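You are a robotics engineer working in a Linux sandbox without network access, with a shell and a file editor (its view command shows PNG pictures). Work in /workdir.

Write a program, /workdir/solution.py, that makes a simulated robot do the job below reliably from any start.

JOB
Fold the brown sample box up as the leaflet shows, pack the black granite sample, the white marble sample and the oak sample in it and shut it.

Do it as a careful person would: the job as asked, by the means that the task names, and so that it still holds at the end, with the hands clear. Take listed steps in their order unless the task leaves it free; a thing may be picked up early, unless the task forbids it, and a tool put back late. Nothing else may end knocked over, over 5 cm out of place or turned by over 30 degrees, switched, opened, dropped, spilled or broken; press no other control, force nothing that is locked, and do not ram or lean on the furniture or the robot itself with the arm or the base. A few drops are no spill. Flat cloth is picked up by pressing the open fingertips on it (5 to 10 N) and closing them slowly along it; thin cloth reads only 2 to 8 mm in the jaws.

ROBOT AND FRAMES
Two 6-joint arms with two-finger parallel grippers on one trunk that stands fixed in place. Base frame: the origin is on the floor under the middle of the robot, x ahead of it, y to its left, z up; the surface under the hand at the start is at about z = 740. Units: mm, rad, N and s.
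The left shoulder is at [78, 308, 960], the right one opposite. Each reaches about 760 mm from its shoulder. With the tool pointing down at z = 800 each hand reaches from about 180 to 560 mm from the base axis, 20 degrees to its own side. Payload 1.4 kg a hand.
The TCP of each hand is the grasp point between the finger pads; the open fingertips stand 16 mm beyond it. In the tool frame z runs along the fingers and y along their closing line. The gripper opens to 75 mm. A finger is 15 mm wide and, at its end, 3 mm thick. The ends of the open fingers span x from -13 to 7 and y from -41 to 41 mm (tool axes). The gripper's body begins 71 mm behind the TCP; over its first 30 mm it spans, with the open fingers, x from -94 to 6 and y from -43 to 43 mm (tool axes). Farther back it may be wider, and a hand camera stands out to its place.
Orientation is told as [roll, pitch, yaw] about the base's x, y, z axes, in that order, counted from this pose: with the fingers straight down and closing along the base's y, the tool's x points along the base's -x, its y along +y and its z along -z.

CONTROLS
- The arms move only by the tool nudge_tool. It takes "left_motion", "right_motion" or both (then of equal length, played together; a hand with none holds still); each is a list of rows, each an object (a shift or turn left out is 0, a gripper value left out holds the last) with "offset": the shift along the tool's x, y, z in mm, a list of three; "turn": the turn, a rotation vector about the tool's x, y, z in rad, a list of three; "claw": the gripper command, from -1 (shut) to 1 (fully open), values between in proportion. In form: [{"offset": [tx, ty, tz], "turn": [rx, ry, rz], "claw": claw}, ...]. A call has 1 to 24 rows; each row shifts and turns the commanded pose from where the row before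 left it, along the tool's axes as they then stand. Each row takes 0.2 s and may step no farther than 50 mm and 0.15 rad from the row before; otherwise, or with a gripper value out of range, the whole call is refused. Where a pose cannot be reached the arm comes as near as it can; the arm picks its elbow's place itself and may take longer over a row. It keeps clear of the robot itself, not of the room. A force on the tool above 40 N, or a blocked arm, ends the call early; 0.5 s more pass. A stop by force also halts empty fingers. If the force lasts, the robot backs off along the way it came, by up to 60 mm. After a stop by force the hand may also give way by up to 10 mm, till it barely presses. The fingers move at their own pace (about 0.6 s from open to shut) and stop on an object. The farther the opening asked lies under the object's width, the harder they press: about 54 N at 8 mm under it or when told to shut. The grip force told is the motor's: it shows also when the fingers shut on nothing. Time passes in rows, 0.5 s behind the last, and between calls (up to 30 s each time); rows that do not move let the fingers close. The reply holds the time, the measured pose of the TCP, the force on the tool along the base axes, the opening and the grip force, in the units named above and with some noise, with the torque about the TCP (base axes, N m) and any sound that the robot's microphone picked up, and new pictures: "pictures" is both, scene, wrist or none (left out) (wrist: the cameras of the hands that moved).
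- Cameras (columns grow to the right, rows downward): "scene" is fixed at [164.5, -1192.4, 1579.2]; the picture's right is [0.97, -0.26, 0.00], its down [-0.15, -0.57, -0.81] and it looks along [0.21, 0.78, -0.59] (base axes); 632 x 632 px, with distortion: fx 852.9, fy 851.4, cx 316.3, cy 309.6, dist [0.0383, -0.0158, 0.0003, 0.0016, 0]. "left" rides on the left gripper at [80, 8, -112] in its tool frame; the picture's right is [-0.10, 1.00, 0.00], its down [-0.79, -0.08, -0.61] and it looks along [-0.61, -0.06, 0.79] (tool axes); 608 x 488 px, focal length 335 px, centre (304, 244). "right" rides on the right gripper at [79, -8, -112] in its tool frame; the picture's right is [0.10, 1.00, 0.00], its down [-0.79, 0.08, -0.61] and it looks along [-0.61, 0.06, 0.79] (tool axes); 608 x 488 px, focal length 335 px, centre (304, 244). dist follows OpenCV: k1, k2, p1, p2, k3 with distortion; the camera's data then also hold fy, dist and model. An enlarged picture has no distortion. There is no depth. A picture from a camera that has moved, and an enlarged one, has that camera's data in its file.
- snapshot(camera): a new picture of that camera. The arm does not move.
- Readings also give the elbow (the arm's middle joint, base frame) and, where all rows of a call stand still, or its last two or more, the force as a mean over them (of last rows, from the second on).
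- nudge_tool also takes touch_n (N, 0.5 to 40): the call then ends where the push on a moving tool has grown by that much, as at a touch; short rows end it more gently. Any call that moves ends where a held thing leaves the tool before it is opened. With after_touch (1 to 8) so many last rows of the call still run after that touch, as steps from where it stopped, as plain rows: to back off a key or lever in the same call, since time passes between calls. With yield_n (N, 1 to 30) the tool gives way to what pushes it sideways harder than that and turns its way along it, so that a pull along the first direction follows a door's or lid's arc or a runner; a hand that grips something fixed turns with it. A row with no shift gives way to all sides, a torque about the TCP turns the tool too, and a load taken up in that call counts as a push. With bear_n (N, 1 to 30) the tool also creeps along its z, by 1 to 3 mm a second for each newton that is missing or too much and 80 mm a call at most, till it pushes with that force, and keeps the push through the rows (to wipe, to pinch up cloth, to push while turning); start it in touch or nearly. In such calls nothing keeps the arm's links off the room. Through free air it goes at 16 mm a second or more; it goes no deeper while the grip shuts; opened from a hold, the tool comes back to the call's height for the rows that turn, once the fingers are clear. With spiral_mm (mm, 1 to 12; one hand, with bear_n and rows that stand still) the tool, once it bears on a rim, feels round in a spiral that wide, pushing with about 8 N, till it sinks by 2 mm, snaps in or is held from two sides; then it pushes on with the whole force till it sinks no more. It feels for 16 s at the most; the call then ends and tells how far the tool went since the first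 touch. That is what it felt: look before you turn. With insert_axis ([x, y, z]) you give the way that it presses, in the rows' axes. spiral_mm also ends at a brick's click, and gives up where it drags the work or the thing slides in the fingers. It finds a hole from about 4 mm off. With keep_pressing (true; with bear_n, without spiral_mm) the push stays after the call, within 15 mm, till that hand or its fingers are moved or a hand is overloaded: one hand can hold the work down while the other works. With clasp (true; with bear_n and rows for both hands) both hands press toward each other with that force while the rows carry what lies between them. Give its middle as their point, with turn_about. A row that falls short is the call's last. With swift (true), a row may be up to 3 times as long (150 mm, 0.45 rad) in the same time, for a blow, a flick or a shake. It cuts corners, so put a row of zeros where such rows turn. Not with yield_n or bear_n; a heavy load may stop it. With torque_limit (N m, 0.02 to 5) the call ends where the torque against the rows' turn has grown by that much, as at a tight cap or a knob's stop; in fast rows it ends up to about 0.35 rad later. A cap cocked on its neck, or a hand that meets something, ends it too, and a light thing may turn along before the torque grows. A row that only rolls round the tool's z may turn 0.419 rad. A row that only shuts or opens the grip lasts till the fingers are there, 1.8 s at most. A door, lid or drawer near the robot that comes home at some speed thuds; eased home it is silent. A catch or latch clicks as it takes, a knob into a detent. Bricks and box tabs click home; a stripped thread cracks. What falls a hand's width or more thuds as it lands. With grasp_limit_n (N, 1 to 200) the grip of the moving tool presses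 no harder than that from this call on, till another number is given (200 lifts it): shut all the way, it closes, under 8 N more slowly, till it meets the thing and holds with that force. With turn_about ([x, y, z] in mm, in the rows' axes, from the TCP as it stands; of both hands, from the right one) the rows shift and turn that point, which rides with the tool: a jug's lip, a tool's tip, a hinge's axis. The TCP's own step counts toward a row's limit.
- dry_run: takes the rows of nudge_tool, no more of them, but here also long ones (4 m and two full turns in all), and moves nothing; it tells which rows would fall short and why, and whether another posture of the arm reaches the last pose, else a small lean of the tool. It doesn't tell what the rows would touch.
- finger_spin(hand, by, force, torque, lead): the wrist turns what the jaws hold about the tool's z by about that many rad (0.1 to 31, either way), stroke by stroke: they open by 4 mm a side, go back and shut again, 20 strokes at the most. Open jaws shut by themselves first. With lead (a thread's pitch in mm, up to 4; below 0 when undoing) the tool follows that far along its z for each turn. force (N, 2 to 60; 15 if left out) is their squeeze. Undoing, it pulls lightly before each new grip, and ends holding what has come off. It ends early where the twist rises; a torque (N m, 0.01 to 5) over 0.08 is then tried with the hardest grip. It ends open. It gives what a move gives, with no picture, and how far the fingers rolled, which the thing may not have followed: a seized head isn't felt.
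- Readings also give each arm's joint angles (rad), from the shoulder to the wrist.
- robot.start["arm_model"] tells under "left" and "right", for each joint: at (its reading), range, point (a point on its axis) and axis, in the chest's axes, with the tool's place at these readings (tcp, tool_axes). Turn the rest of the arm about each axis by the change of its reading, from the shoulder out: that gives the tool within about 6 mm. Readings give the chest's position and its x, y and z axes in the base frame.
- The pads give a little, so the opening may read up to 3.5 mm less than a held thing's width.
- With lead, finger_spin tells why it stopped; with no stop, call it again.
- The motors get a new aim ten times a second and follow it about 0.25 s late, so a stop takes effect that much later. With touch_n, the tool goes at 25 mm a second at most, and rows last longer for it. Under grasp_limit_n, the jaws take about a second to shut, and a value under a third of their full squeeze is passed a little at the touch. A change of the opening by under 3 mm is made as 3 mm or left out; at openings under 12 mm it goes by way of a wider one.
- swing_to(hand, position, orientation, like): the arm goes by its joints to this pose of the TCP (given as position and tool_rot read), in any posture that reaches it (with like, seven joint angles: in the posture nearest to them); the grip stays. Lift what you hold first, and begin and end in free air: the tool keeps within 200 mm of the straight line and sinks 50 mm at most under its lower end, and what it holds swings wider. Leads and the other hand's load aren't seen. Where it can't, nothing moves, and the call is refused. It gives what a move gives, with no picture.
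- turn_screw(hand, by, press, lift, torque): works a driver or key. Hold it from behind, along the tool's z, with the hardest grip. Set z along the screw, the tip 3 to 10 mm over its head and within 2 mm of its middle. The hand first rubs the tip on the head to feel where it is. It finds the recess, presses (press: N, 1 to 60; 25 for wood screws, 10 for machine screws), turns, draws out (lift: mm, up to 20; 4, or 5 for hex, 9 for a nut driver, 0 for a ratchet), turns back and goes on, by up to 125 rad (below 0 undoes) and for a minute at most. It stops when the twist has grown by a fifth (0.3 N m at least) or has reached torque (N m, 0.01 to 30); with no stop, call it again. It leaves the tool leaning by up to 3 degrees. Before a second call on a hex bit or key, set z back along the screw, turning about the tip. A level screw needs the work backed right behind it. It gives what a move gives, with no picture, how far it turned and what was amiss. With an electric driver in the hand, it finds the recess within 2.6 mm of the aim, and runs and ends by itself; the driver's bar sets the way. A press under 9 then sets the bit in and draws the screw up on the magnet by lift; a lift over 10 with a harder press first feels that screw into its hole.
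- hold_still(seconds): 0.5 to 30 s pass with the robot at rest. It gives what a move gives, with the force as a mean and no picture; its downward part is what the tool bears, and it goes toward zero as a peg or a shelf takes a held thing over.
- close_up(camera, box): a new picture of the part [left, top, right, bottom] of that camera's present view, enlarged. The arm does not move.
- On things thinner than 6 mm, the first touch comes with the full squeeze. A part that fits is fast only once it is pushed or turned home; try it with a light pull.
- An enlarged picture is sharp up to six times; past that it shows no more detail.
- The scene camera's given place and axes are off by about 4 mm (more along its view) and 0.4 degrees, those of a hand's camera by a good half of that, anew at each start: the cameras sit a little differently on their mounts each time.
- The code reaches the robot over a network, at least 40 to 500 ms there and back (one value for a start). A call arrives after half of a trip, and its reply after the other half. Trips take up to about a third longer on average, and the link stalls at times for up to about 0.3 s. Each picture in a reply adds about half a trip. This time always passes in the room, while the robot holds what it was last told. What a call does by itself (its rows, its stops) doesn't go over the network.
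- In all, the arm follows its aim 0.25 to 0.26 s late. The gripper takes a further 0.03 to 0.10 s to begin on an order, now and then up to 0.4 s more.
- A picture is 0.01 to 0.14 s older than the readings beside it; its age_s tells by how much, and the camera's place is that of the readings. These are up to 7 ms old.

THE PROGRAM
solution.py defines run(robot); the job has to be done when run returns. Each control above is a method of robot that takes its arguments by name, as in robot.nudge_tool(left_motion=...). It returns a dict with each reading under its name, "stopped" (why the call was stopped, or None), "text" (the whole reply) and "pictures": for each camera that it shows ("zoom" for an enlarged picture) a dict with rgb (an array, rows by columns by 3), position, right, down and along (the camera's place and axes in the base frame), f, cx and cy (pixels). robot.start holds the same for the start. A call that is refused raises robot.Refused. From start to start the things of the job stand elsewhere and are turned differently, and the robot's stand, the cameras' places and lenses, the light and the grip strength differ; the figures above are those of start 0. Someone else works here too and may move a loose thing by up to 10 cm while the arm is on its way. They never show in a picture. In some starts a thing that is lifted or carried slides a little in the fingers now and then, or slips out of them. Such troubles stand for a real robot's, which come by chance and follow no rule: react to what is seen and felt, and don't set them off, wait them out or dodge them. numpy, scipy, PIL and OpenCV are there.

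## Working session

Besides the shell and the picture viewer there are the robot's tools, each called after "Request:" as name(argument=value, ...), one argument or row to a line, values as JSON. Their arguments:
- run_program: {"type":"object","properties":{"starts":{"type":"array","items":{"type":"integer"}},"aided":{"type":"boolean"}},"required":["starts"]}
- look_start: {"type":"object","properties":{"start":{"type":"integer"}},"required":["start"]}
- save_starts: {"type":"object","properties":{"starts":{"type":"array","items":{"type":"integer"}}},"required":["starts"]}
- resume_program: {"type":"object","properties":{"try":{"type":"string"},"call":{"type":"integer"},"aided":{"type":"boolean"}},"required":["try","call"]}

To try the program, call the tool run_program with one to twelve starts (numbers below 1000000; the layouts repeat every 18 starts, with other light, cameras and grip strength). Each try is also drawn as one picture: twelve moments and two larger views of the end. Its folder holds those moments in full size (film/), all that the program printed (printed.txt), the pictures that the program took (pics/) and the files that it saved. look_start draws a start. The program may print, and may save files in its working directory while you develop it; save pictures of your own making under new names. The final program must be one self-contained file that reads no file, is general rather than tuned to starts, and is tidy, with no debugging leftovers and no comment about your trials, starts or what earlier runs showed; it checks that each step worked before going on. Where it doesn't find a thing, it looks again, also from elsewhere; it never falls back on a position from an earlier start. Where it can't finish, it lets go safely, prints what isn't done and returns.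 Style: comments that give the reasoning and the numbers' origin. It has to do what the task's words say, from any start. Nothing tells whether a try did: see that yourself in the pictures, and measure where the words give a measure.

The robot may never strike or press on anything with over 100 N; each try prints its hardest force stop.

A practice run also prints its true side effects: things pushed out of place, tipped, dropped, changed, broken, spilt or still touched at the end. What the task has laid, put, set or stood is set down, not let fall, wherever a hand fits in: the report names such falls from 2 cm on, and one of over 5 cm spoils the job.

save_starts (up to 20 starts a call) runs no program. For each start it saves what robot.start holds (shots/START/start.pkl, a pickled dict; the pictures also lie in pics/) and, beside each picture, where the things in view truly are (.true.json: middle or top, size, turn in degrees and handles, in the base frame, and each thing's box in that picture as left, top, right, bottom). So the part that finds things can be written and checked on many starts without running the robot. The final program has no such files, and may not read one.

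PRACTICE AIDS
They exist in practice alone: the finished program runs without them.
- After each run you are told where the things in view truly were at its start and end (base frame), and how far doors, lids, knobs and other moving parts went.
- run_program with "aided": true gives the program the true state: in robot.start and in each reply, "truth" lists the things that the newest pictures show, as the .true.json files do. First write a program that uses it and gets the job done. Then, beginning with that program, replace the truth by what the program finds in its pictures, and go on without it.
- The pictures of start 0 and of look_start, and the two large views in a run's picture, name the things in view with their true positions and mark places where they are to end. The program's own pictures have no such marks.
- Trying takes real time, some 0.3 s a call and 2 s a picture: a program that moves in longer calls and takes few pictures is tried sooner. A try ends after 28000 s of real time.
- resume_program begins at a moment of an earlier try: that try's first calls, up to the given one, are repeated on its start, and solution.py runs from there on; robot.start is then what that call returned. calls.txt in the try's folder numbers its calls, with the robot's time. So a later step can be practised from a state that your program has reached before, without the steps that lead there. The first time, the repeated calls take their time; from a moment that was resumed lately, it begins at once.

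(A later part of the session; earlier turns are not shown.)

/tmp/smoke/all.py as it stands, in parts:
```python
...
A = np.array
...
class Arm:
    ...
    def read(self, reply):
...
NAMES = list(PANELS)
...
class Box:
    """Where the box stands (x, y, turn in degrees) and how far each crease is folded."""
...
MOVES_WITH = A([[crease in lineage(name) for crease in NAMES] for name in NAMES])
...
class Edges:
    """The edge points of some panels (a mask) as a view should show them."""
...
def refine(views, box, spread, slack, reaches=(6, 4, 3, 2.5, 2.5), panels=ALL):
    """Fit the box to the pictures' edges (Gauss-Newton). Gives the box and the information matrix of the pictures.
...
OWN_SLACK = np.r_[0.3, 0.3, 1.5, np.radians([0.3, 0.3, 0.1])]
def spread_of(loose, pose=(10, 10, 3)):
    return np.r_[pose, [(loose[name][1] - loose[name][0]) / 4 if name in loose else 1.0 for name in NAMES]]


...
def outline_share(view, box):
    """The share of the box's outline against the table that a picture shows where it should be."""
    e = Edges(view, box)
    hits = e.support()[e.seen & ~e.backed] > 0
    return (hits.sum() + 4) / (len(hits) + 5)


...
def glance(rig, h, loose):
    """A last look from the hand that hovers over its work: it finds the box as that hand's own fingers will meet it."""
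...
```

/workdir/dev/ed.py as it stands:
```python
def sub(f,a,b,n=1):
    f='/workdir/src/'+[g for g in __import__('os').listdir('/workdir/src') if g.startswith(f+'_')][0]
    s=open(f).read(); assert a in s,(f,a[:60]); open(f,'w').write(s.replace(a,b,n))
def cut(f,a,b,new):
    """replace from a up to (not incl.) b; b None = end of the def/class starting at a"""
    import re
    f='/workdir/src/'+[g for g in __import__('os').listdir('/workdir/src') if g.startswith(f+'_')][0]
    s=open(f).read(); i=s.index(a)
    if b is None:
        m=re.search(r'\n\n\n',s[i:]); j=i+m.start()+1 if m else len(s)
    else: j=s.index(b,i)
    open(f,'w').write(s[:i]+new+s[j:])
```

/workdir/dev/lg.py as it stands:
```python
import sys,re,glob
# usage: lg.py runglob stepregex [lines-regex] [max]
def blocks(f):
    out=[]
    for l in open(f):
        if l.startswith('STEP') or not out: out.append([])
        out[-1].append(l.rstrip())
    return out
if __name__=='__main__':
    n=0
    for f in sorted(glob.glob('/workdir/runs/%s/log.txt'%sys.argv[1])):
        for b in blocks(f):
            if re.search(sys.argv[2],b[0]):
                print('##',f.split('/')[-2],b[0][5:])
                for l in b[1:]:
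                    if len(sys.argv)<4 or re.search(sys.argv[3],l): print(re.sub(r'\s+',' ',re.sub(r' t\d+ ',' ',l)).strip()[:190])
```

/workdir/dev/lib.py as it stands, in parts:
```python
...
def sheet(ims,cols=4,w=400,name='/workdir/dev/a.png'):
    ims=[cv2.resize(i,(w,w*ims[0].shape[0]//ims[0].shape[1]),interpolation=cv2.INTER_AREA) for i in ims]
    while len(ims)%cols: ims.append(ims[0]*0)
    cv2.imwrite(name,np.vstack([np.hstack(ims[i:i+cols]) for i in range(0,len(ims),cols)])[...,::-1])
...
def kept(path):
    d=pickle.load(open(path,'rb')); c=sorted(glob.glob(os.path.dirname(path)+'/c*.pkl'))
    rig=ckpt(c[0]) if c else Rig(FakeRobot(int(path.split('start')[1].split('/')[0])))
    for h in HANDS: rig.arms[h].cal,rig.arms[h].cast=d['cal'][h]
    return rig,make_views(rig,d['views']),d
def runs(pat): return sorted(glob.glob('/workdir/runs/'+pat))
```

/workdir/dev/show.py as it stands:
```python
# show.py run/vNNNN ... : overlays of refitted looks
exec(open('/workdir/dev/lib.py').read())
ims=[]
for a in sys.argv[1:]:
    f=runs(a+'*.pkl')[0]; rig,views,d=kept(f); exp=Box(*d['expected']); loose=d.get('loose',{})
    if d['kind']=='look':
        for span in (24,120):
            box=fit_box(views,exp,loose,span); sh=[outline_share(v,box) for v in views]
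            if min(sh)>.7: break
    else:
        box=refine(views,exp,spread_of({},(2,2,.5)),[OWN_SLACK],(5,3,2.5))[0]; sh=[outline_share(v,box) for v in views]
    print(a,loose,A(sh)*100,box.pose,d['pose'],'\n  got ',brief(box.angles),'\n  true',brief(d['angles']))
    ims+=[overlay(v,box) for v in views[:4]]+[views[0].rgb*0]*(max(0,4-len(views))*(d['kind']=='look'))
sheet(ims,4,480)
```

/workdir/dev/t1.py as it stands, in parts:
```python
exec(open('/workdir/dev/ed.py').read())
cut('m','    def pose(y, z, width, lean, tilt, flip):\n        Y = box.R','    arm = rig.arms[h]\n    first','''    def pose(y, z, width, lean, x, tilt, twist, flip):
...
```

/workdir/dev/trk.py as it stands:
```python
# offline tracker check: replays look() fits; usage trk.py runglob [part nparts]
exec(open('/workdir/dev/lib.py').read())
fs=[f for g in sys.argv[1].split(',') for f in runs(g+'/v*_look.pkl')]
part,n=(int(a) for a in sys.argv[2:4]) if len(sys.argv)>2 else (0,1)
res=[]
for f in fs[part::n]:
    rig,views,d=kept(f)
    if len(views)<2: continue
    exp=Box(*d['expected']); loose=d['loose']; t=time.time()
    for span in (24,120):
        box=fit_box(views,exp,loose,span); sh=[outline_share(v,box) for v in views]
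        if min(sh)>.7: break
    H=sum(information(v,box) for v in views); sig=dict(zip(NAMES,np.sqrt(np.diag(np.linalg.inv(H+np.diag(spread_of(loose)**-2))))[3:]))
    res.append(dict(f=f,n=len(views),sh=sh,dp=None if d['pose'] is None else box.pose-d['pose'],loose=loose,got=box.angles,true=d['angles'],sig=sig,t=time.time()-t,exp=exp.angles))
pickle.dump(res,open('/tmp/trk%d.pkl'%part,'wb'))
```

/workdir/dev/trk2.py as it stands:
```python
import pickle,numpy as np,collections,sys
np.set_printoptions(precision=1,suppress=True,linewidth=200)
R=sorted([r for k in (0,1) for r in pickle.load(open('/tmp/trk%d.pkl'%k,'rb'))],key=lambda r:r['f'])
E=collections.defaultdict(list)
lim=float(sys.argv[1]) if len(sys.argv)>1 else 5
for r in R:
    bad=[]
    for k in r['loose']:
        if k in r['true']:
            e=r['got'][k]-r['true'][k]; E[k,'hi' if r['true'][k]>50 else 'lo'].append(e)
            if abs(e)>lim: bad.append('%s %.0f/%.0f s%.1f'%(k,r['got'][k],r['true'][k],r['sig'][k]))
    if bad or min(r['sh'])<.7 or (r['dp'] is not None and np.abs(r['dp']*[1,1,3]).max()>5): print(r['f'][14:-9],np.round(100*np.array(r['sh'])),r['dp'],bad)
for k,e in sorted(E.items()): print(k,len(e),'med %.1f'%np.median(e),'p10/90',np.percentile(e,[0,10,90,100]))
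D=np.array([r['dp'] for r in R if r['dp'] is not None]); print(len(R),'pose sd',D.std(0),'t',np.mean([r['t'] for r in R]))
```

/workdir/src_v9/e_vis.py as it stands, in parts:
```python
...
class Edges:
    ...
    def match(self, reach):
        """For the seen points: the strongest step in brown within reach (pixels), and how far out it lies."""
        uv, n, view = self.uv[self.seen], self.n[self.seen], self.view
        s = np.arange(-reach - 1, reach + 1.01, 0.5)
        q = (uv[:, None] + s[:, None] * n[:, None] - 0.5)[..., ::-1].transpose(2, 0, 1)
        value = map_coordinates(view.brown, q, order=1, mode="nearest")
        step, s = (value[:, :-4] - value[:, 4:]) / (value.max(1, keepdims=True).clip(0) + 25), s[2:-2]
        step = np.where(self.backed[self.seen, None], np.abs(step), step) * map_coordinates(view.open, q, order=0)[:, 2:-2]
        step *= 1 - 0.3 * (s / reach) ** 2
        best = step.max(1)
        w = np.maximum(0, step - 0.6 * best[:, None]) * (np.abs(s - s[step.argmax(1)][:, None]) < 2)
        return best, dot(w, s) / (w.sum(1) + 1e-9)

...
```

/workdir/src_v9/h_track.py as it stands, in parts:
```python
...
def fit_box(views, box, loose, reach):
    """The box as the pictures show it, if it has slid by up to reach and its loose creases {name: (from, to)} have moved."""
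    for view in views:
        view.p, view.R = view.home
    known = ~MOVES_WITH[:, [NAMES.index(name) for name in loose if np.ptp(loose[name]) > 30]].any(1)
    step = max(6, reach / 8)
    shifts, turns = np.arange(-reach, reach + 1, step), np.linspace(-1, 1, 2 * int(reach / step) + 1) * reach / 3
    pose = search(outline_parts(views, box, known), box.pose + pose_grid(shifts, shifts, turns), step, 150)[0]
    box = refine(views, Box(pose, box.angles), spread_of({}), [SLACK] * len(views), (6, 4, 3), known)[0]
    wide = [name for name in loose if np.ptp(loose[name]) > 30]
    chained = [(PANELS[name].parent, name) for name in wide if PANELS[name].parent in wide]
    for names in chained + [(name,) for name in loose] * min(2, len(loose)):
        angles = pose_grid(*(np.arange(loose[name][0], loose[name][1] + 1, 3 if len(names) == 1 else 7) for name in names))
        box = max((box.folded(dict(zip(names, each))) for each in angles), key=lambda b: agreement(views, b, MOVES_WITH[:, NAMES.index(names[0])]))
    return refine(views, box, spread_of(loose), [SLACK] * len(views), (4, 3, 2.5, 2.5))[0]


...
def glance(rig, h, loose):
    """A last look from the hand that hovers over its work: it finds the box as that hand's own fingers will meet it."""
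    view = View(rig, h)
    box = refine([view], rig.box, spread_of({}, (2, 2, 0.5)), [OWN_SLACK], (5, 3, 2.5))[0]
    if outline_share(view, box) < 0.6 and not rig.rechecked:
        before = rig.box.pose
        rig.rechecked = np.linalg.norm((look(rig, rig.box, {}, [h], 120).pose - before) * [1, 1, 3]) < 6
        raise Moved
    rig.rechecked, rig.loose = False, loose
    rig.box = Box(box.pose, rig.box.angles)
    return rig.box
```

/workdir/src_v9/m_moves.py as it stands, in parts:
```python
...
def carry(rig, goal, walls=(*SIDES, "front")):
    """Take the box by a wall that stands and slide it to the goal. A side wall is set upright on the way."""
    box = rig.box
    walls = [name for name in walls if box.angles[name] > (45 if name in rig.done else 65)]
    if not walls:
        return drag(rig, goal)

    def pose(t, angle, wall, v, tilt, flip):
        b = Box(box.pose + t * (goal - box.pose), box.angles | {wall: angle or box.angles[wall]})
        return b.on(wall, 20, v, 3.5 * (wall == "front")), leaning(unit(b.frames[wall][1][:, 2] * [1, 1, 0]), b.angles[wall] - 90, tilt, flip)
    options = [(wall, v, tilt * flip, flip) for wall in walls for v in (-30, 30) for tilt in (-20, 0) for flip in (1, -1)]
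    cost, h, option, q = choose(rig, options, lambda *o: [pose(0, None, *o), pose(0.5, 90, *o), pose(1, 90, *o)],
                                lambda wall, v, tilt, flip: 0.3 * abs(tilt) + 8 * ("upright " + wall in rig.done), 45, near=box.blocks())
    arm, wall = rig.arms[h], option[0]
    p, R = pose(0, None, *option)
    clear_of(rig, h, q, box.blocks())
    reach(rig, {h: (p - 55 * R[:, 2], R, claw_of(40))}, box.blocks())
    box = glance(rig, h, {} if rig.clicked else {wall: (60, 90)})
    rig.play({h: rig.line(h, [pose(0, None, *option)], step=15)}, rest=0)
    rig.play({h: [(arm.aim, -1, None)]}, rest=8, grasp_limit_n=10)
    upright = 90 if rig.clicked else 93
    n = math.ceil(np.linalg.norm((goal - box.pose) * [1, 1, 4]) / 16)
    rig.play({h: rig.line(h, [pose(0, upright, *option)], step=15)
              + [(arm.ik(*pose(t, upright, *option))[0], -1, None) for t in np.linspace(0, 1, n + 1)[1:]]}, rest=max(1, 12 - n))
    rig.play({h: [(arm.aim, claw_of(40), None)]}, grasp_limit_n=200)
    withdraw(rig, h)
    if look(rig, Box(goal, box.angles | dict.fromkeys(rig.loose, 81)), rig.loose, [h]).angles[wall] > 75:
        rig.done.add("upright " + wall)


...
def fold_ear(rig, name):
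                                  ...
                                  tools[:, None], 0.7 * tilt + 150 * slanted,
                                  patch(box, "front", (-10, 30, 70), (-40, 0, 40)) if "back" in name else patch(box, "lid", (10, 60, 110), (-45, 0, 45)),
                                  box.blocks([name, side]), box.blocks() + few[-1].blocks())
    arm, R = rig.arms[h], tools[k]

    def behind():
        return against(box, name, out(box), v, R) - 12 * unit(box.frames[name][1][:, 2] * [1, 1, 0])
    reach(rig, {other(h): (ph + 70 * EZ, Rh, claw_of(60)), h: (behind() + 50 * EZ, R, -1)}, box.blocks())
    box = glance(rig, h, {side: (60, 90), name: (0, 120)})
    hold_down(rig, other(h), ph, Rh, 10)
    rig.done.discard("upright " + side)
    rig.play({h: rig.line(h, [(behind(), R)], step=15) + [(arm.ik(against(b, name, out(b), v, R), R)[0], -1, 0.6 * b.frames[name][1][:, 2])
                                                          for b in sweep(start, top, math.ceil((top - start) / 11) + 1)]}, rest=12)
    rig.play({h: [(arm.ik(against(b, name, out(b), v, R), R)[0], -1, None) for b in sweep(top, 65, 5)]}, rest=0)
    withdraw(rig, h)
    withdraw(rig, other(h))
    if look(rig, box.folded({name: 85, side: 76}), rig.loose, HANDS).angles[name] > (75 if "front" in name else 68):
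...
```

```bash
cd /workdir && python3 - <<'EOF'
exec(open('dev/ed.py').read())
sub('e','''        value = map_coordinates(view.brown, q, order=1, mode="nearest")
''','''        backed = self.backed[self.seen, None]
        value = np.where(backed, *(map_coordinates(field, q, order=1, mode="nearest") for field in (view.light, view.brown)))
''')
sub('e','np.where(self.backed[self.seen, None], np.abs(step), step)','np.where(backed, 0.7 * np.abs(step), step)')
sub('h','''    known = ~MOVES_WITH[:, [NAMES.index(name) for name in loose if np.ptp(loose[name]) > 30]].any(1)
''','''    wide = [name for name in loose if np.ptp(loose[name]) > 45]
    known = ~MOVES_WITH[:, [NAMES.index(name) for name in wide]].any(1)
''')
sub('h','''    wide = [name for name in loose if np.ptp(loose[name]) > 30]
''','')
sub('m','{side: (60, 90), name: (0, 120)}','{side: (45, 90), name: (0, 120)}')
sub('m','{wall: (60, 90)}','{wall: (45, 90)}')
EOF
sed -i "s/exp=Box(\*d\['expected'\]); loose=d\['loose'\]; t=/exp=Box(*d['expected']); loose={k:(45,90) if 'side' in k and v[0]>50 else v for k,v in d['loose'].items()}; t=/" dev/trk.py
cat > dev/trk.sh <<'EOF'
#!/bin/bash
cd /workdir; export OMP_NUM_THREADS=1; python3 dev/trk.py "$1" 0 2 & python3 dev/trk.py "$1" 1 2; wait; python3 dev/trk2.py $2
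EOF
chmod +x dev/trk.sh; dev/trk.sh '06[89]*,07*'
```

```text
068_start19/v0404 [61. 95. 99. 99. 64. 68.] [2.  0.3 0. ] []
068_start19/v0446 [81. 76. 90. 48. 65. 78.] [2.4 1.5 0.3] []
068_start21/v0305 [ 98. 100.  99.  99.  99.] [-0.2  0.2  0.3] ['inner 6/-1 s5.1']
068_start21/v0644 [ 7. 10. 55. 97. 97. 97.] [0.9 0.3 0.1] []
068_start21/v0674 [15. 60. 87. 95. 92. 83.] [ 0.3  0.9 -0. ] []
068_start27/v0351 [ 98.  99. 100.  99.  99.] [ 0.6  1.2 -0.2] ['inner 5/-1 s5.2']
068_start27/v0373 [98. 97. 99. 98. 96.] [ 1.5  0.6 -0.2] ['top 12/18 s5.0', 'inner 8/-1 s5.3']
068_start28/v0206 [89. 79.] [-4.9 -1.6 -0.7] ['near side 86/80 s0.5']
068_start28/v0288 [88. 99. 99.] [ 5.7 -1.  -0. ] ['far side 62/55 s1.2', 'far front ear 51/64 s2.0']
068_start28/v0353 [99. 99. 96.] [ 0.5  0.8 -0.1] ['near side 74/80 s0.5']
068_start28/v0399 [98. 98. 99. 98. 99.] [-1.   0.8  0.3] ['inner 7/-1 s4.7']
068_start28/v0476 [76. 99. 77. 76. 97. 89.] [ 0.9  1.8 -0.3] ['inner -38/-0 s5.1']
068_start34/v0416 [25. 98. 98. 99. 98. 93.] [-0.6 -1.4  0.6] ['inner 51/46 s2.6']
068_start34/v0471 [49. 98. 99. 96. 93. 99.] [-1.2  0.5  0.5] []
068_start35/v0412 [53. 87. 82. 66. 67. 81.] [2.1 1.8 0. ] []
068_start35/v0478 [76. 80. 72. 98. 98. 98.] [-1.1  0.5 -0.4] ['top 29/41 s4.6', 'inner 90/74 s4.2']
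069_start19/v0521 [97. 98.] [ 5.3  2.6 -0.4] []
069_start19/v0675 [46. 57. 68. 31. 20. 15.] [  15.1 -113.1    3.4] []
069_start19/v0722 [98. 95.] [3.5 2.6 0.4] ['flap 54/48 s1.6']
069_start19/v0802 [98. 95.] [2.5 4.9 0.1] ['flap 93/84 s2.2']
072_start19/v0422 [93. 96. 97.] [2.7 2.  0.3] ['top 51/30 s3.9', 'inner 27/49 s4.1']
('back', 'hi') 3 med -2.5 p10/90 [-2.8 -2.8 -2.5 -2.5]
('back', 'lo') 2 med -0.8 p10/90 [-2.1 -1.9  0.3  0.5]
('far back ear', 'hi') 6 med 0.5 p10/90 [-0.5 -0.4  1.5  1.8]
('far front ear', 'hi') 7 med 1.8 p10/90 [-12.5  -6.2   2.2   2.4]
('far front ear', 'lo') 1 med 0.4 p10/90 [0.4 0.4 0.4 0.4]
('far side', 'hi') 29 med -2.3 p10/90 [-3.7 -3.6 -0.3  6.5]
('far side', 'lo') 15 med -0.9 p10/90 [-2.  -1.9  0.3  1. ]
('far wing', 'hi') 6 med -2.2 p10/90 [-2.6 -2.6  0.3  2. ]
('far wing', 'lo') 9 med 0.2 p10/90 [-3.2 -2.7  0.5  0.7]
('flap', 'hi') 3 med 4.3 p10/90 [1.  1.7 7.3 8. ]
('flap', 'lo') 6 med -0.7 p10/90 [-2.7 -2.2  3.6  5.9]
('front', 'hi') 1 med -2.9 p10/90 [-2.9 -2.9 -2.9 -2.9]
('front', 'lo') 4 med -1.0 p10/90 [-2.3 -2.  -0.3 -0.2]
('inner', 'hi') 1 med 16.0 p10/90 [16. 16. 16. 16.]
('inner', 'lo') 12 med 3.1 p10/90 [-37.9 -20.    7.6   8.8]
('lid', 'hi') 2 med -0.1 p10/90 [-2.8 -2.3  2.1  2.7]
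('lid', 'lo') 3 med 1.7 p10/90 [-0.9 -0.3  2.1  2.2]
('near back ear', 'hi') 6 med 1.4 p10/90 [0.3 0.5 2.5 2.7]
('near front ear', 'hi') 6 med 2.0 p10/90 [0.7 0.9 2.6 2.9]
('near front ear', 'lo') 1 med 1.0 p10/90 [1. 1. 1. 1.]
('near side', 'hi') 33 med -2.9 p10/90 [-6.7 -4.1 -0.1  6.2]
('near side', 'lo') 13 med -1.5 p10/90 [-3.2 -2.4  0.2  0.5]
('near wing', 'hi') 2 med -1.7 p10/90 [-2.2 -2.1 -1.3 -1.2]
('near wing', 'lo') 12 med -1.0 p10/90 [-2.4 -2.1  0.2  0.3]
('top', 'lo') 13 med -1.6 p10/90 [-12.4  -5.3   3.9  21.2]
166 pose sd [2.  8.9 0.5] t 0.5768864054277719
```

```bash
cd /workdir && grep -H "Moved" runs/06[89]*/log.txt runs/07*/log.txt | cut -c1-160; grep -h "glance" runs/06[89]*/log.txt | awk '{print $NF}' | sort -n | head -20 | tr '\n' ' '; echo; grep -h " sample " runs/06[89]*/log.txt | cut -c1-140 | head -40; python3 dev/lg.py '069*' '^STEP (black|back)' | cut -c1-150
```

```text
runs/068_start21/log.txt:  FAILED Moved() ['do_step', 'fold_ear', 'glance']
runs/068_start21/log.txt:  FAILED Moved() ['do_step', 'carry', 'glance']
runs/068_start28/log.txt:  FAILED Moved() ['do_step', 'fold_ear', 'glance']
runs/068_start28/log.txt:  FAILED Moved() ['do_step', 'fold_ear', 'glance']
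runs/068_start35/log.txt:  FAILED Moved() ['do_step', 'fold_ear', 'glance']
'glance'] 'glance'] 'glance'] 'glance'] 'glance'] 0.54 0.6 0.64 0.65 0.68 0.69 0.77 0.79 0.82 0.82 0.82 0.83 0.83 0.84 0.85 
  sample black [655.5 188.2 123.5] ([646.0, 200.0, 762.0], 123.0)
  sample white [585.5 143.5 116.5] ([572.0, 158.0, 762.0], 116.0)
  sample oak [508.5 104.4 116.5] ([498.0, 116.0, 762.0], 122.0)
  sample black [557.2 330.  109.5] ([553.0, 326.0, 762.0], 106.0)
  sample white [473.2 307.8 100.5] ([470.0, 307.0, 762.0], 99.0)
  sample oak [389.2 288.1 109.5] ([388.0, 287.0, 762.0], 105.0)
STEP black sample call 574 t1082
  sample black [557.2 327.2 109.5] ([553.0, 326.0, 762.0], 106.0)
STEP white sample call 587 t1113
  sample white [473.2 307.8  97. ] ([470.0, 307.0, 762.0], 99.0)
STEP oak sample call 599 t1137
  sample oak [389.2 288.1 109.5] ([388.0, 287.0, 762.0], 105.0)
  sample black [302.8 152.8  79.5] ([312.0, 155.0, 762.0], 80.0)
  sample white [384.  133.2  70.5] ([395.0, 136.0, 762.0], 73.0)
  sample oak [469.4 115.   79.5] ([478.0, 117.0, 762.0], 79.0)
  sample black [442.8 170.  120. ] ([446.0, 183.0, 762.0], 121.0)
  sample white [370.  130.8 109.5] ([371.0, 142.0, 762.0], 114.0)
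  sample oak [294.4  91.6 120. ] ([296.0, 102.0, 762.0], 120.0)
  sample black [374.5 311.8  83. ] ([381.0, 309.0, 762.0], 80.0)
  sample white [458.5 292.   70.5] ([464.0, 290.0, 762.0], 73.0)
  sample oak [539.8 276.6  79.5] ([547.0, 271.0, 762.0], 79.0)
  sample black [634.5 198.2  70.5] ([634.0, 201.0, 762.0], 70.0)
  sample white [556.2 232.   63.5] ([555.0, 234.0, 762.0], 63.0)
  sample oak [480.6 265.6  67. ] ([477.0, 267.0, 762.0], 69.0)
STEP black sample call 722 t1216
  sample black [655.5 180.  120. ] ([646.0, 200.0, 762.0], 123.0)
STEP white sample call 734 t1238
  sample white [582.8 143.5 113. ] ([572.0, 158.0, 762.0], 116.0)
STEP oak sample call 747 t1262
  sample oak [505.8 104.4 120. ] ([498.0, 116.0, 762.0], 122.0)
## 069_start19 back wall call 618 t1043
site [339.4 -63.4 13.2] [329.4 -23.4 8.2] [14, 0] [0, 0, 0]
choose left 0 ('front', -30, 0, -1)
620 l(27,79,75.0) e(-3,0,-2) w40.0 g0 F0
glance l [-1. 2.2 -0.1] 0.99
622 l(25,81,19.6) e(-5,3,-2) w40.0 g0 F2
623 l(26,80,18.0) e(-4,1,-4) w9.0 g25 F2 top92
624 l(34,114,19.9) e(-3,-0,-2) w9.0 g24 F-2 box(0,36,-4)^1
625 l(34,115,19.8) e(-2,1,-2) w40.0 g0 F-1 top91 box(0,36,-4)^0
626 l(37,112,73.0) e(1,-2,-2) w40.0 g0 F-2 box(0,36,-4)^0
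629 r(-92,-88,198.4) e(1,-2,-1) w75.0 g0 F-3 box(0,36,-4)^0
632 l(4,65,163.8) e(-1,1,-1) w75.0 g0 F-3 box(0,36,-4)^0
635 l(-55,78,194.4) e(1,2,0) w75.0 g0 F2 box(0,36,-4)^0
638 r(-36,-79,157.0) e(-2,-3,-3) w75.0 g0 F-1 box(0,36,-4)^0
look 639 lrllr [0.99, 0.97, 0.89, 0.94, 0.99] [332.4 -24.2 9. ] | err [1.8 2.2 0.1] flap-3 cpu1.8
## 069_start19 back wall call 639 t1071
stance right 32
641 l(28,20,73.0) e(-2,-0,-3) w60.1 g0 F3
643 r(-3,-311,73.7) e(-2,-1,-0) w49.9 g0 F1
glance r [-0.3 -2. 0.2] 0.84
645 l(28,22,11.5) e(-3,0,-2) w60.1 g0 F3
646 l(30,21,6.0) e(-1,-1,4) w60.1 g0 F5
647 l(31,21,6.7) e(1,0,2) w59.8 g0 F13
648 r(-3,-309,18.6) e(-3,1,1) w49.9 g0 F3
649 r(-2,-287,13.9) e(-2,1,0) w2.5 g27 F1 flap61
650 r(-2,-280,15.4) e(-2,1,-0) w2.5 g27 F-2 flap94
651 r(1,-194,175.6) e(1,-1,-3) w2.5 g26 F-4 lid13 flap47 fbe86
652 r(-3,-276,78.6) e(-3,-2,-5) w2.5 g26 F0 lid1 flap52 fbe85
653 r(-2,-276,79.5) e(-2,-1,-4) w45.3 g0 F0 flap50
654 r(-2,-290,121.5) e(5,-3,1) w45.3 g0 F-3 back16
655 r(-6,-283,6.3) e(-5,-243,-167) w0.0 g0 F2 ! stopped in row 10 (right hand): the force on the tool passed its limit at 40 N (the readings are from 
FAILED Failed('the move was cut short') ['do_step', 'raise_lid', 'play']
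656 l(31,20,6.2) e(1,-0,1) w75.0 g0 F-3
657 l(32,20,75.2) e(3,-0,0) w75.0 g0 F-3
658 r(-9,-281,8.7) e(-1,2,3) w19.8 g0 F5
659 r(-8,-286,68.7) e(-1,-2,-6) w20.1 g0 F-3
662 swing box(-4,-1,-1)^0
664 l(-6,110,144.6) e(-1,2,1) w75.0 g0 F-0 box(-4,-1,-1)^0
666 swing box(-4,-1,-1)^0
668 r(-32,-158,121.7) e(-1,-1,-3) w75.0 g0 F-3 lid-1 box(-0,119,-5)^0
671 l(-18,102,212.7) e(1,2,-1) w75.0 g0 F-4 back13 box(-0,119,-5)^0
674 l(-18,49,121.1) e(1,2,-3) w75.0 g0 F2 box(-0,119,-5)^0
look 675 lrlrll [0.43, 0.59, 0.66, 0.3, 0.19, 0.18] [327.7 -22.2 7.4] | err [ 15. -113.8 3.5] flap-11 back-13 cpu6.4
## 069_start19 back wall call 675 t1128
site [312.7 91.6 3.9] [322.7 71.6 3.9] [24, 0] [0, 0, 0]
choose left 0 ('front', -30, 0, -1)
677 l(16,23,91.5) e(-14,-55,15) w40.0 g0 F1
678 l(27,78,75.3) e(-3,-1,-1) w40.0 g0 F2
glance l [ 1.4 2. -0.1] 0.98
680 l(24,79,21.3) e(-6,0,-0) w40.0 g0 F3
681 l(26,77,19.3) e(-3,-1,-2) w9.0 g25 F1 inner90 box(-2,-3,0)^0
682 l(36,58,20.5) e(-1,2,-1) w9.0 g24 F1 box(8,-22,0)^0
683 l(36,57,20.4) e(-1,2,-1) w40.0 g0 F1 box(8,-22,0)^0
684 l(41,55,75.1) e(4,-1,0) w40.0 g0 F-3 box(8,-22,0)^0
687 l(-3,35,170.3) e(-1,-0,-1) w75.0 g0 F-0 box(8,-22,0)^0
690 r(14,-204,160.0) e(-2,1,-1) w75.0 g0 F-3 box(8,-22,0)^0
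693 l(48,53,178.1) e(-2,-0,-2) w75.0 g0 F-0 box(8,-22,0)^0
696 l(54,40,83.0) e(-3,-1,-3) w75.0 g0 F2 box(8,-22,0)^0
look 697 llrll [0.87, 0.74, 0.98, 0.87, 0.84] [328.1 73. 3.6] | err [ 4.4 0.4 -0.3] cpu2.0
## 069_start19 back wall call 697 t1162
stance right 24
699 l(28,77,108.8) e(28,57,33) w60.1 g0 F-1 box(-4,-0,0)^0
700 l(-0,22,75.6) e(-0,2,-1) w60.1 g0 F-1 box(-4,-0,0)^0
702 r(-4,-309,72.0) e(-4,2,-2) w49.9 g0 F-1 box(-4,-0,0)^0
glance r [-1. -1. 0.2] 0.89
704 l(1,23,12.3) e(-0,2,-1) w60.1 g0 F4 box(-3,1,0)^0
705 l(1,22,6.3) e(-0,1,4) w60.1 g0 F8 box(-3,1,0)^0
706 l(2,23,6.4) e(1,0,1) w60.1 g0 F16 box(-3,1,0)^0
707 r(-7,-308,17.8) e(-6,3,-0) w49.9 g0 F3 lid-4 flap48 box(-3,1,0)^0
708 r(-2,-286,14.5) e(-2,3,1) w2.2 g46 F3 flap60 box(-3,-1,-1)^0
709 r(-2,-280,15.4) e(-2,1,-0) w2.8 g13 F2 flap93 box(-3,-1,-1)^0
710 r(-1,-192,173.3) e(-1,1,-6) w2.5 g14 F-4 lid10 flap46 fbe86
711 r(-3,-271,83.0) e(-3,4,-0) w2.8 g14 F2 lid1 flap48 fbe85 box(-3,-1,-1)^0
712 r(-3,-271,82.3) e(-3,3,-1) w45.3 g0 F2 lid-0 box(-3,-1,-1)^0
713 r(1,-288,122.1) e(8,0,2) w45.3 g0 F-3 back17 box(-3,-1,-1)^0
714 r(0,-108,177.2) e(0,-69,4) w0.0 g38 F-1 lid11 box(-3,-1,-1)^0
715 r(-1,-44,172.0) e(-1,-4,-1) w0.0 g38 F-2 back90 lid17 box(-3,-1,-1)^0
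716 r(0,-233,99.0) e(-4,-1,-2) w0.0 g38 F3 lid5 box(-3,-1,-1)^0
717 r(7,-277,108.9) e(2,1,-2) w0.0 g39 F-1 box(-3,-1,-1)^0
718 l(4,20,75.6) e(3,-2,1) w60.1 g0 F-3 box(-3,-1,-1)^0
721 r(-62,-260,199.4) e(-2,-1,-3) w74.7 g0 F0 back40 box(-3,-1,-1)^0
look 722 lr [0.95, 0.95] [327.1 72.5 3.4] back38 lid6 flap52 | err [3.5 1.9 0.5] flap5 cpu0.7
## 069_start19 black sample call 722 t1216
choose left 80 (1, 40, -1, 0)
724 l(335,95,90.2) e(0,-1,-1) w75.0 g0 F0 box(-4,-2,-0)^0
sample black [655.5 180. 120. ] ([646.0, 200.0, 762.0], 123.0)
726 l(333,93,40.1) e(-1,5,-5) w75.0 g0 F1 box(-4,-2,-0)^0
727 l(335,88,21.9) e(1,-0,1) w75.0 g0 F2 box(-4,-2,-0)^0
728 l(336,89,22.2) e(2,1,1) w59.5 g54 F4 box(-4,-2,-0)^0
729 l(332,87,82.4) e(-2,-1,-9) w59.5 g54 F-4 box(-4,-2,-0)^0
731 l(34,30,73.8) e(-4,6,-6) w59.5 g54 F-3 box(-4,-2,-0)^0
732 l(40,23,12.5) e(3,-1,3) w59.5 g54 F4 box(-4,-2,-0)^0
733 l(41,22,13.1) e(3,-2,4) w69.4 g0 F4
734 l(43,20,80.1) e(6,-4,5) w69.8 g0 F-3
```

```bash
cd /workdir && cat > dev/gl.py <<'EOF'
exec(open('/workdir/dev/lib.py').read())
out=[]
for f in [f for g in sys.argv[1].split(',') for f in runs(g+'/v*_glance.pkl')]:
    rig,views,d=kept(f); exp=Box(*d['expected']); v=views[0]
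    box=refine(views,exp,spread_of({},(2,2,.5)),[OWN_SLACK],eval(sys.argv[2]) if len(sys.argv)>2 else (5,3,2.5))[0]; e=Edges(v,box)
    out.append((outline_share(v,box),f[14:-11],(e.seen&~e.backed).sum(),box.pose-exp.pose))
for o in sorted(out,key=lambda o:o[0])[:12]: print('%.2f'%o[0],*o[1:])
print(len(out),A([o[3] for o in out]).std(0),np.mean([o[0] for o in out]))
EOF
export OMP_NUM_THREADS=1; python3 dev/gl.py '06[89]*' > /tmp/g1 & python3 dev/gl.py '06[89]*' '(12,8,5,3,2.5)' > /tmp/g2; wait; cat /tmp/g1 /tmp/g2
```

```text
0.35 068_start28/v0333 49 [ 0.6 -0.3  0.1]
0.54 068_start35/v0287 67 [-1.9  2.2  0. ]
0.55 068_start21/v0225 46 [-1.2  1.2 -0.1]
0.56 068_start21/v0321 125 [-2.   0.3 -0.3]
0.56 068_start28/v0230 66 [0.2 0.1 0.3]
0.61 068_start19/v0234 133 [-1.1  3.1  0. ]
0.63 068_start19/v0191 124 [-1.4  2.7 -0. ]
0.80 068_start34/v0304 54 [-1.5  0.8  0. ]
0.81 068_start27/v0312 53 [-1.5  1.6  0.1]
0.84 068_start35/v0332 51 [-1.5 -0.2 -0.2]
0.84 068_start34/v0232 98 [-1.5  1.6  0.3]
0.85 068_start27/v0391 191 [-2.5  1.2  0.1]
161 [1.3 1.3 0.3] 0.9436063316165455
0.85 068_start34/v0167 75 [-0.2 -0.5  0.1]
0.85 069_start19/v0644 98 [-0.3 -2.2  0.2]
0.86 068_start35/v0166 74 [-0.2  0.8  0. ]
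0.87 068_start28/v0139 77 [-0.9  1.1  0.1]
0.87 068_start21/v0321 97 [-2.5  0.4 -0.3]
0.88 069_start19/v0703 118 [-1.1 -1.1  0.1]
0.89 069_start19/v0378 119 [-2.   1.3  0.5]
0.89 068_start34/v0421 202 [-1.1  3.7 -0.2]
0.89 068_start21/v0326 98 [-0.4  2.1 -0.3]
0.90 068_start28/v0230 54 [3.7 2.7 0.8]
0.90 068_start19/v0118 79 [-0.1  1.4 -0.3]
0.91 068_start28/v0333 40 [-5.   1.  -0.1]
161 [1.8 1.7 0.3] 0.9684607921631987
```

```bash
cd /workdir && python3 - <<'EOF'
exec(open('dev/ed.py').read())
sub('h','[OWN_SLACK], (5, 3, 2.5))[0]','[OWN_SLACK], (12, 8, 5, 3, 2.5))[0]')
sub('h','outline_share(view, box) < 0.6 and','outline_share(view, box) < 0.7 and')
sub('h','(6, 4, 3), known)','(12, 8, 5, 3), known)')
EOF
sed -i 's/(5,3,2.5))\[0\]; sh/(12,8,5,3,2.5))[0]; sh/' dev/show.py; dev/trk.sh '06[89]*,07*'
```

```text
068_start19/v0404 [61. 95. 99. 99. 65. 68.] [1.9 0.2 0.1] []
068_start19/v0446 [94. 76. 88. 59. 65. 78.] [1.7 0.8 0.3] []
068_start21/v0305 [ 98. 100.  99.  99.  99.] [-0.3  0.2  0.3] ['inner 5/-1 s5.1']
068_start21/v0574 [98. 89.] [ 1.8 -2.9 -0.4] ['back 41/35 s1.2', 'lid 5/12 s1.4']
068_start21/v0644 [ 7. 10. 46. 96. 98. 95.] [1.  1.1 0.3] []
068_start21/v0674 [57. 64. 88. 96. 97. 93.] [-0.3  0.6  0.4] []
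068_start27/v0227 [94. 84.] [ 4.9 -7.6  0.2] []
068_start27/v0373 [98. 97. 99. 98. 96.] [ 1.5  0.5 -0.2] ['inner 5/-1 s5.4']
068_start28/v0288 [90. 99. 99.] [ 5.4 -1.2  0. ] ['far side 61/55 s1.2', 'far front ear 52/64 s2.0']
068_start28/v0313 [93. 98. 99.] [5.2 0.3 0.7] []
068_start28/v0353 [99. 99. 95.] [ 0.6  1.1 -0.2] ['near side 74/80 s0.5']
068_start28/v0399 [98. 98. 98. 98. 99.] [-1.   0.8  0.3] ['inner 7/-1 s4.6']
068_start28/v0476 [76. 99. 78. 75. 96. 91.] [ 0.7  2.2 -0.3] ['inner -28/-0 s5.6']
068_start34/v0416 [68. 98. 98. 94. 98. 94.] [ 0.5 -2.   0.5] ['inner 53/46 s3.3']
068_start35/v0347 [71. 92. 98.] [2.  1.8 0.3] ['near front ear 97/89 s1.3']
068_start35/v0412 [53. 88. 82. 66. 67. 82.] [1.8 1.6 0.2] []
068_start35/v0478 [97. 80. 99. 98. 97. 98.] [-1.4  0.5 -0.3] ['top 33/41 s4.3', 'inner 86/74 s3.9']
069_start19/v0521 [97. 98.] [ 5.2  2.5 -0.4] []
069_start19/v0675 [52. 66. 69. 31. 27. 20.] [  15.4 -113.2    3.4] []
069_start19/v0722 [98. 95.] [3.4 2.5 0.5] ['flap 54/48 s1.6']
069_start19/v0802 [92. 80.] [ 3.7  4.2 -0. ] ['flap 42/84 s1.7']
072_start19/v0422 [93. 96. 97.] [2.6 2.1 0.3] ['top 51/30 s3.9', 'inner 27/49 s4.1']
('back', 'hi') 3 med -4.0 p10/90 [-4.  -4.  -3.5 -3.3]
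('back', 'lo') 2 med 2.0 p10/90 [-2.  -1.2  5.2  6. ]
('far back ear', 'hi') 6 med 0.4 p10/90 [-0.4 -0.4  0.9  1. ]
('far front ear', 'hi') 7 med 2.2 p10/90 [-12.4  -6.2   2.7   3. ]
('far front ear', 'lo') 1 med 0.4 p10/90 [0.4 0.4 0.4 0.4]
('far side', 'hi') 29 med -2.2 p10/90 [-3.8 -3.4  0.4  6. ]
('far side', 'lo') 15 med -1.0 p10/90 [-2.  -1.9  0.4  1. ]
('far wing', 'hi') 6 med -1.9 p10/90 [-2.6 -2.5  0.3  1.9]
('far wing', 'lo') 9 med 0.3 p10/90 [-2.8 -2.6  0.6  0.8]
('flap', 'hi') 3 med 1.1 p10/90 [-42.5 -33.8   3.7   4.3]
('flap', 'lo') 6 med -0.7 p10/90 [-2.6 -2.1  3.9  6.1]
('front', 'hi') 1 med -2.6 p10/90 [-2.6 -2.6 -2.6 -2.6]
('front', 'lo') 4 med -1.4 p10/90 [-2.2 -2.  -0.8 -0.7]
('inner', 'hi') 1 med 11.8 p10/90 [11.8 11.8 11.8 11.8]
('inner', 'lo') 12 med 3.2 p10/90 [-28.2 -20.1   7.4   8.1]
('lid', 'hi') 2 med 2.6 p10/90 [0.8 1.1 4.  4.4]
('lid', 'lo') 3 med 1.6 p10/90 [-7.4 -5.6  2.4  2.6]
('near back ear', 'hi') 6 med 1.8 p10/90 [0.8 0.9 2.8 3.2]
('near front ear', 'hi') 6 med 2.1 p10/90 [0.7 1.1 5.9 8. ]
('near front ear', 'lo') 1 med 1.0 p10/90 [1. 1. 1. 1.]
('near side', 'hi') 33 med -2.8 p10/90 [-6.7 -3.9  0.7  2.8]
('near side', 'lo') 13 med -1.5 p10/90 [-3.3 -2.4  0.1  0.5]
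('near wing', 'hi') 2 med -1.6 p10/90 [-2.  -1.9 -1.3 -1.3]
('near wing', 'lo') 12 med -1.1 p10/90 [-2.2 -2.1  0.1  0.1]
('top', 'lo') 13 med -2.0 p10/90 [-7.7 -4.7  3.6 21. ]
166 pose sd [2.  8.9 0.5] t 0.5490510133375605
```

```bash
cd /workdir && ls runs/069_start19/v07* runs/068_start21/v06* | tr '\n' ' '; cat > dev/t5.py <<'EOF'
exec(open('/workdir/dev/lib.py').read())
ims=[]
for f,ks in (('069_start19/v074*sample.pkl',[0]),('069_start19/v076*glance.pkl',[0]),('068_start21/v061*glance.pkl',[0]),('068_start21/v060*sample.pkl',[0])):
    rig,views,d=kept(runs(f)[-1])
    for k in ks: ims.append(views[k])
sheet([v.rgb for v in ims]+[cv2.applyColorMap(np.clip((v.warmth-.3)/.9*255,0,255).astype(np.uint8),cv2.COLORMAP_JET)[...,::-1] for v in ims],4,480)
EOF
python3 dev/t5.py
```

```text
runs/068_start21/v0602_sample.pkl runs/068_start21/v0616_glance.pkl runs/068_start21/v0644_look.pkl runs/068_start21/v0649_glance.pkl runs/068_start21/v0674_look.pkl runs/069_start19/v0703_glance.pkl runs/069_start19/v0722_look.pkl runs/069_start19/v0725_sample.pkl runs/069_start19/v0738_sample.pkl runs/069_start19/v0750_sample.pkl runs/069_start19/v0768_glance.pkl Traceback (most recent call last):
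  File "/workdir/dev/t5.py", line 4, in <module>
    rig,views,d=kept(runs(f)[-1])
                     ~~~~~~~^^^^
IndexError: list index out of range
```

View /workdir/dev/a.png

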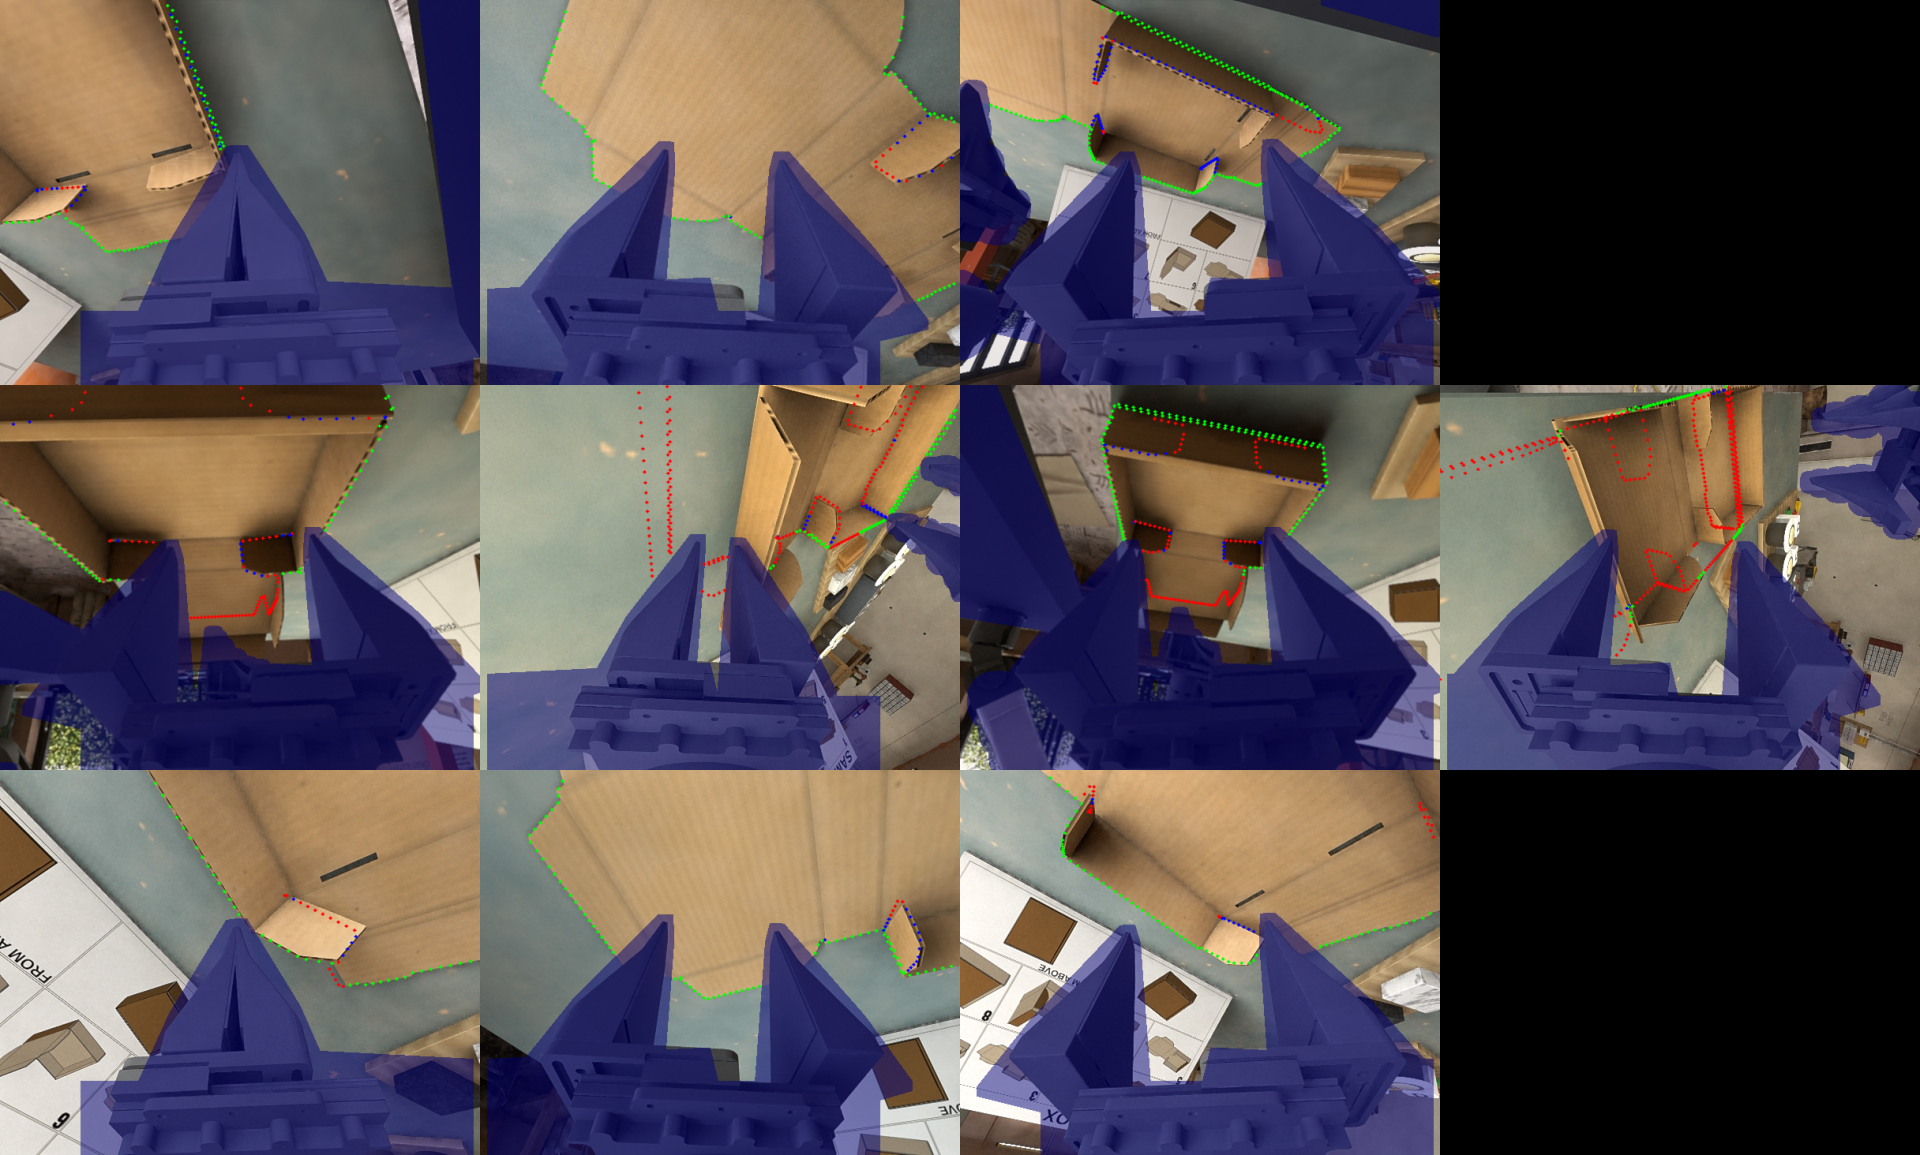

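```bash
cd /workdir && sed -i 's/v074\*sample/v075*sample/; s/4,480/4,400/' dev/t5.py && python3 dev/t5.py
```

```text
(no output)
```

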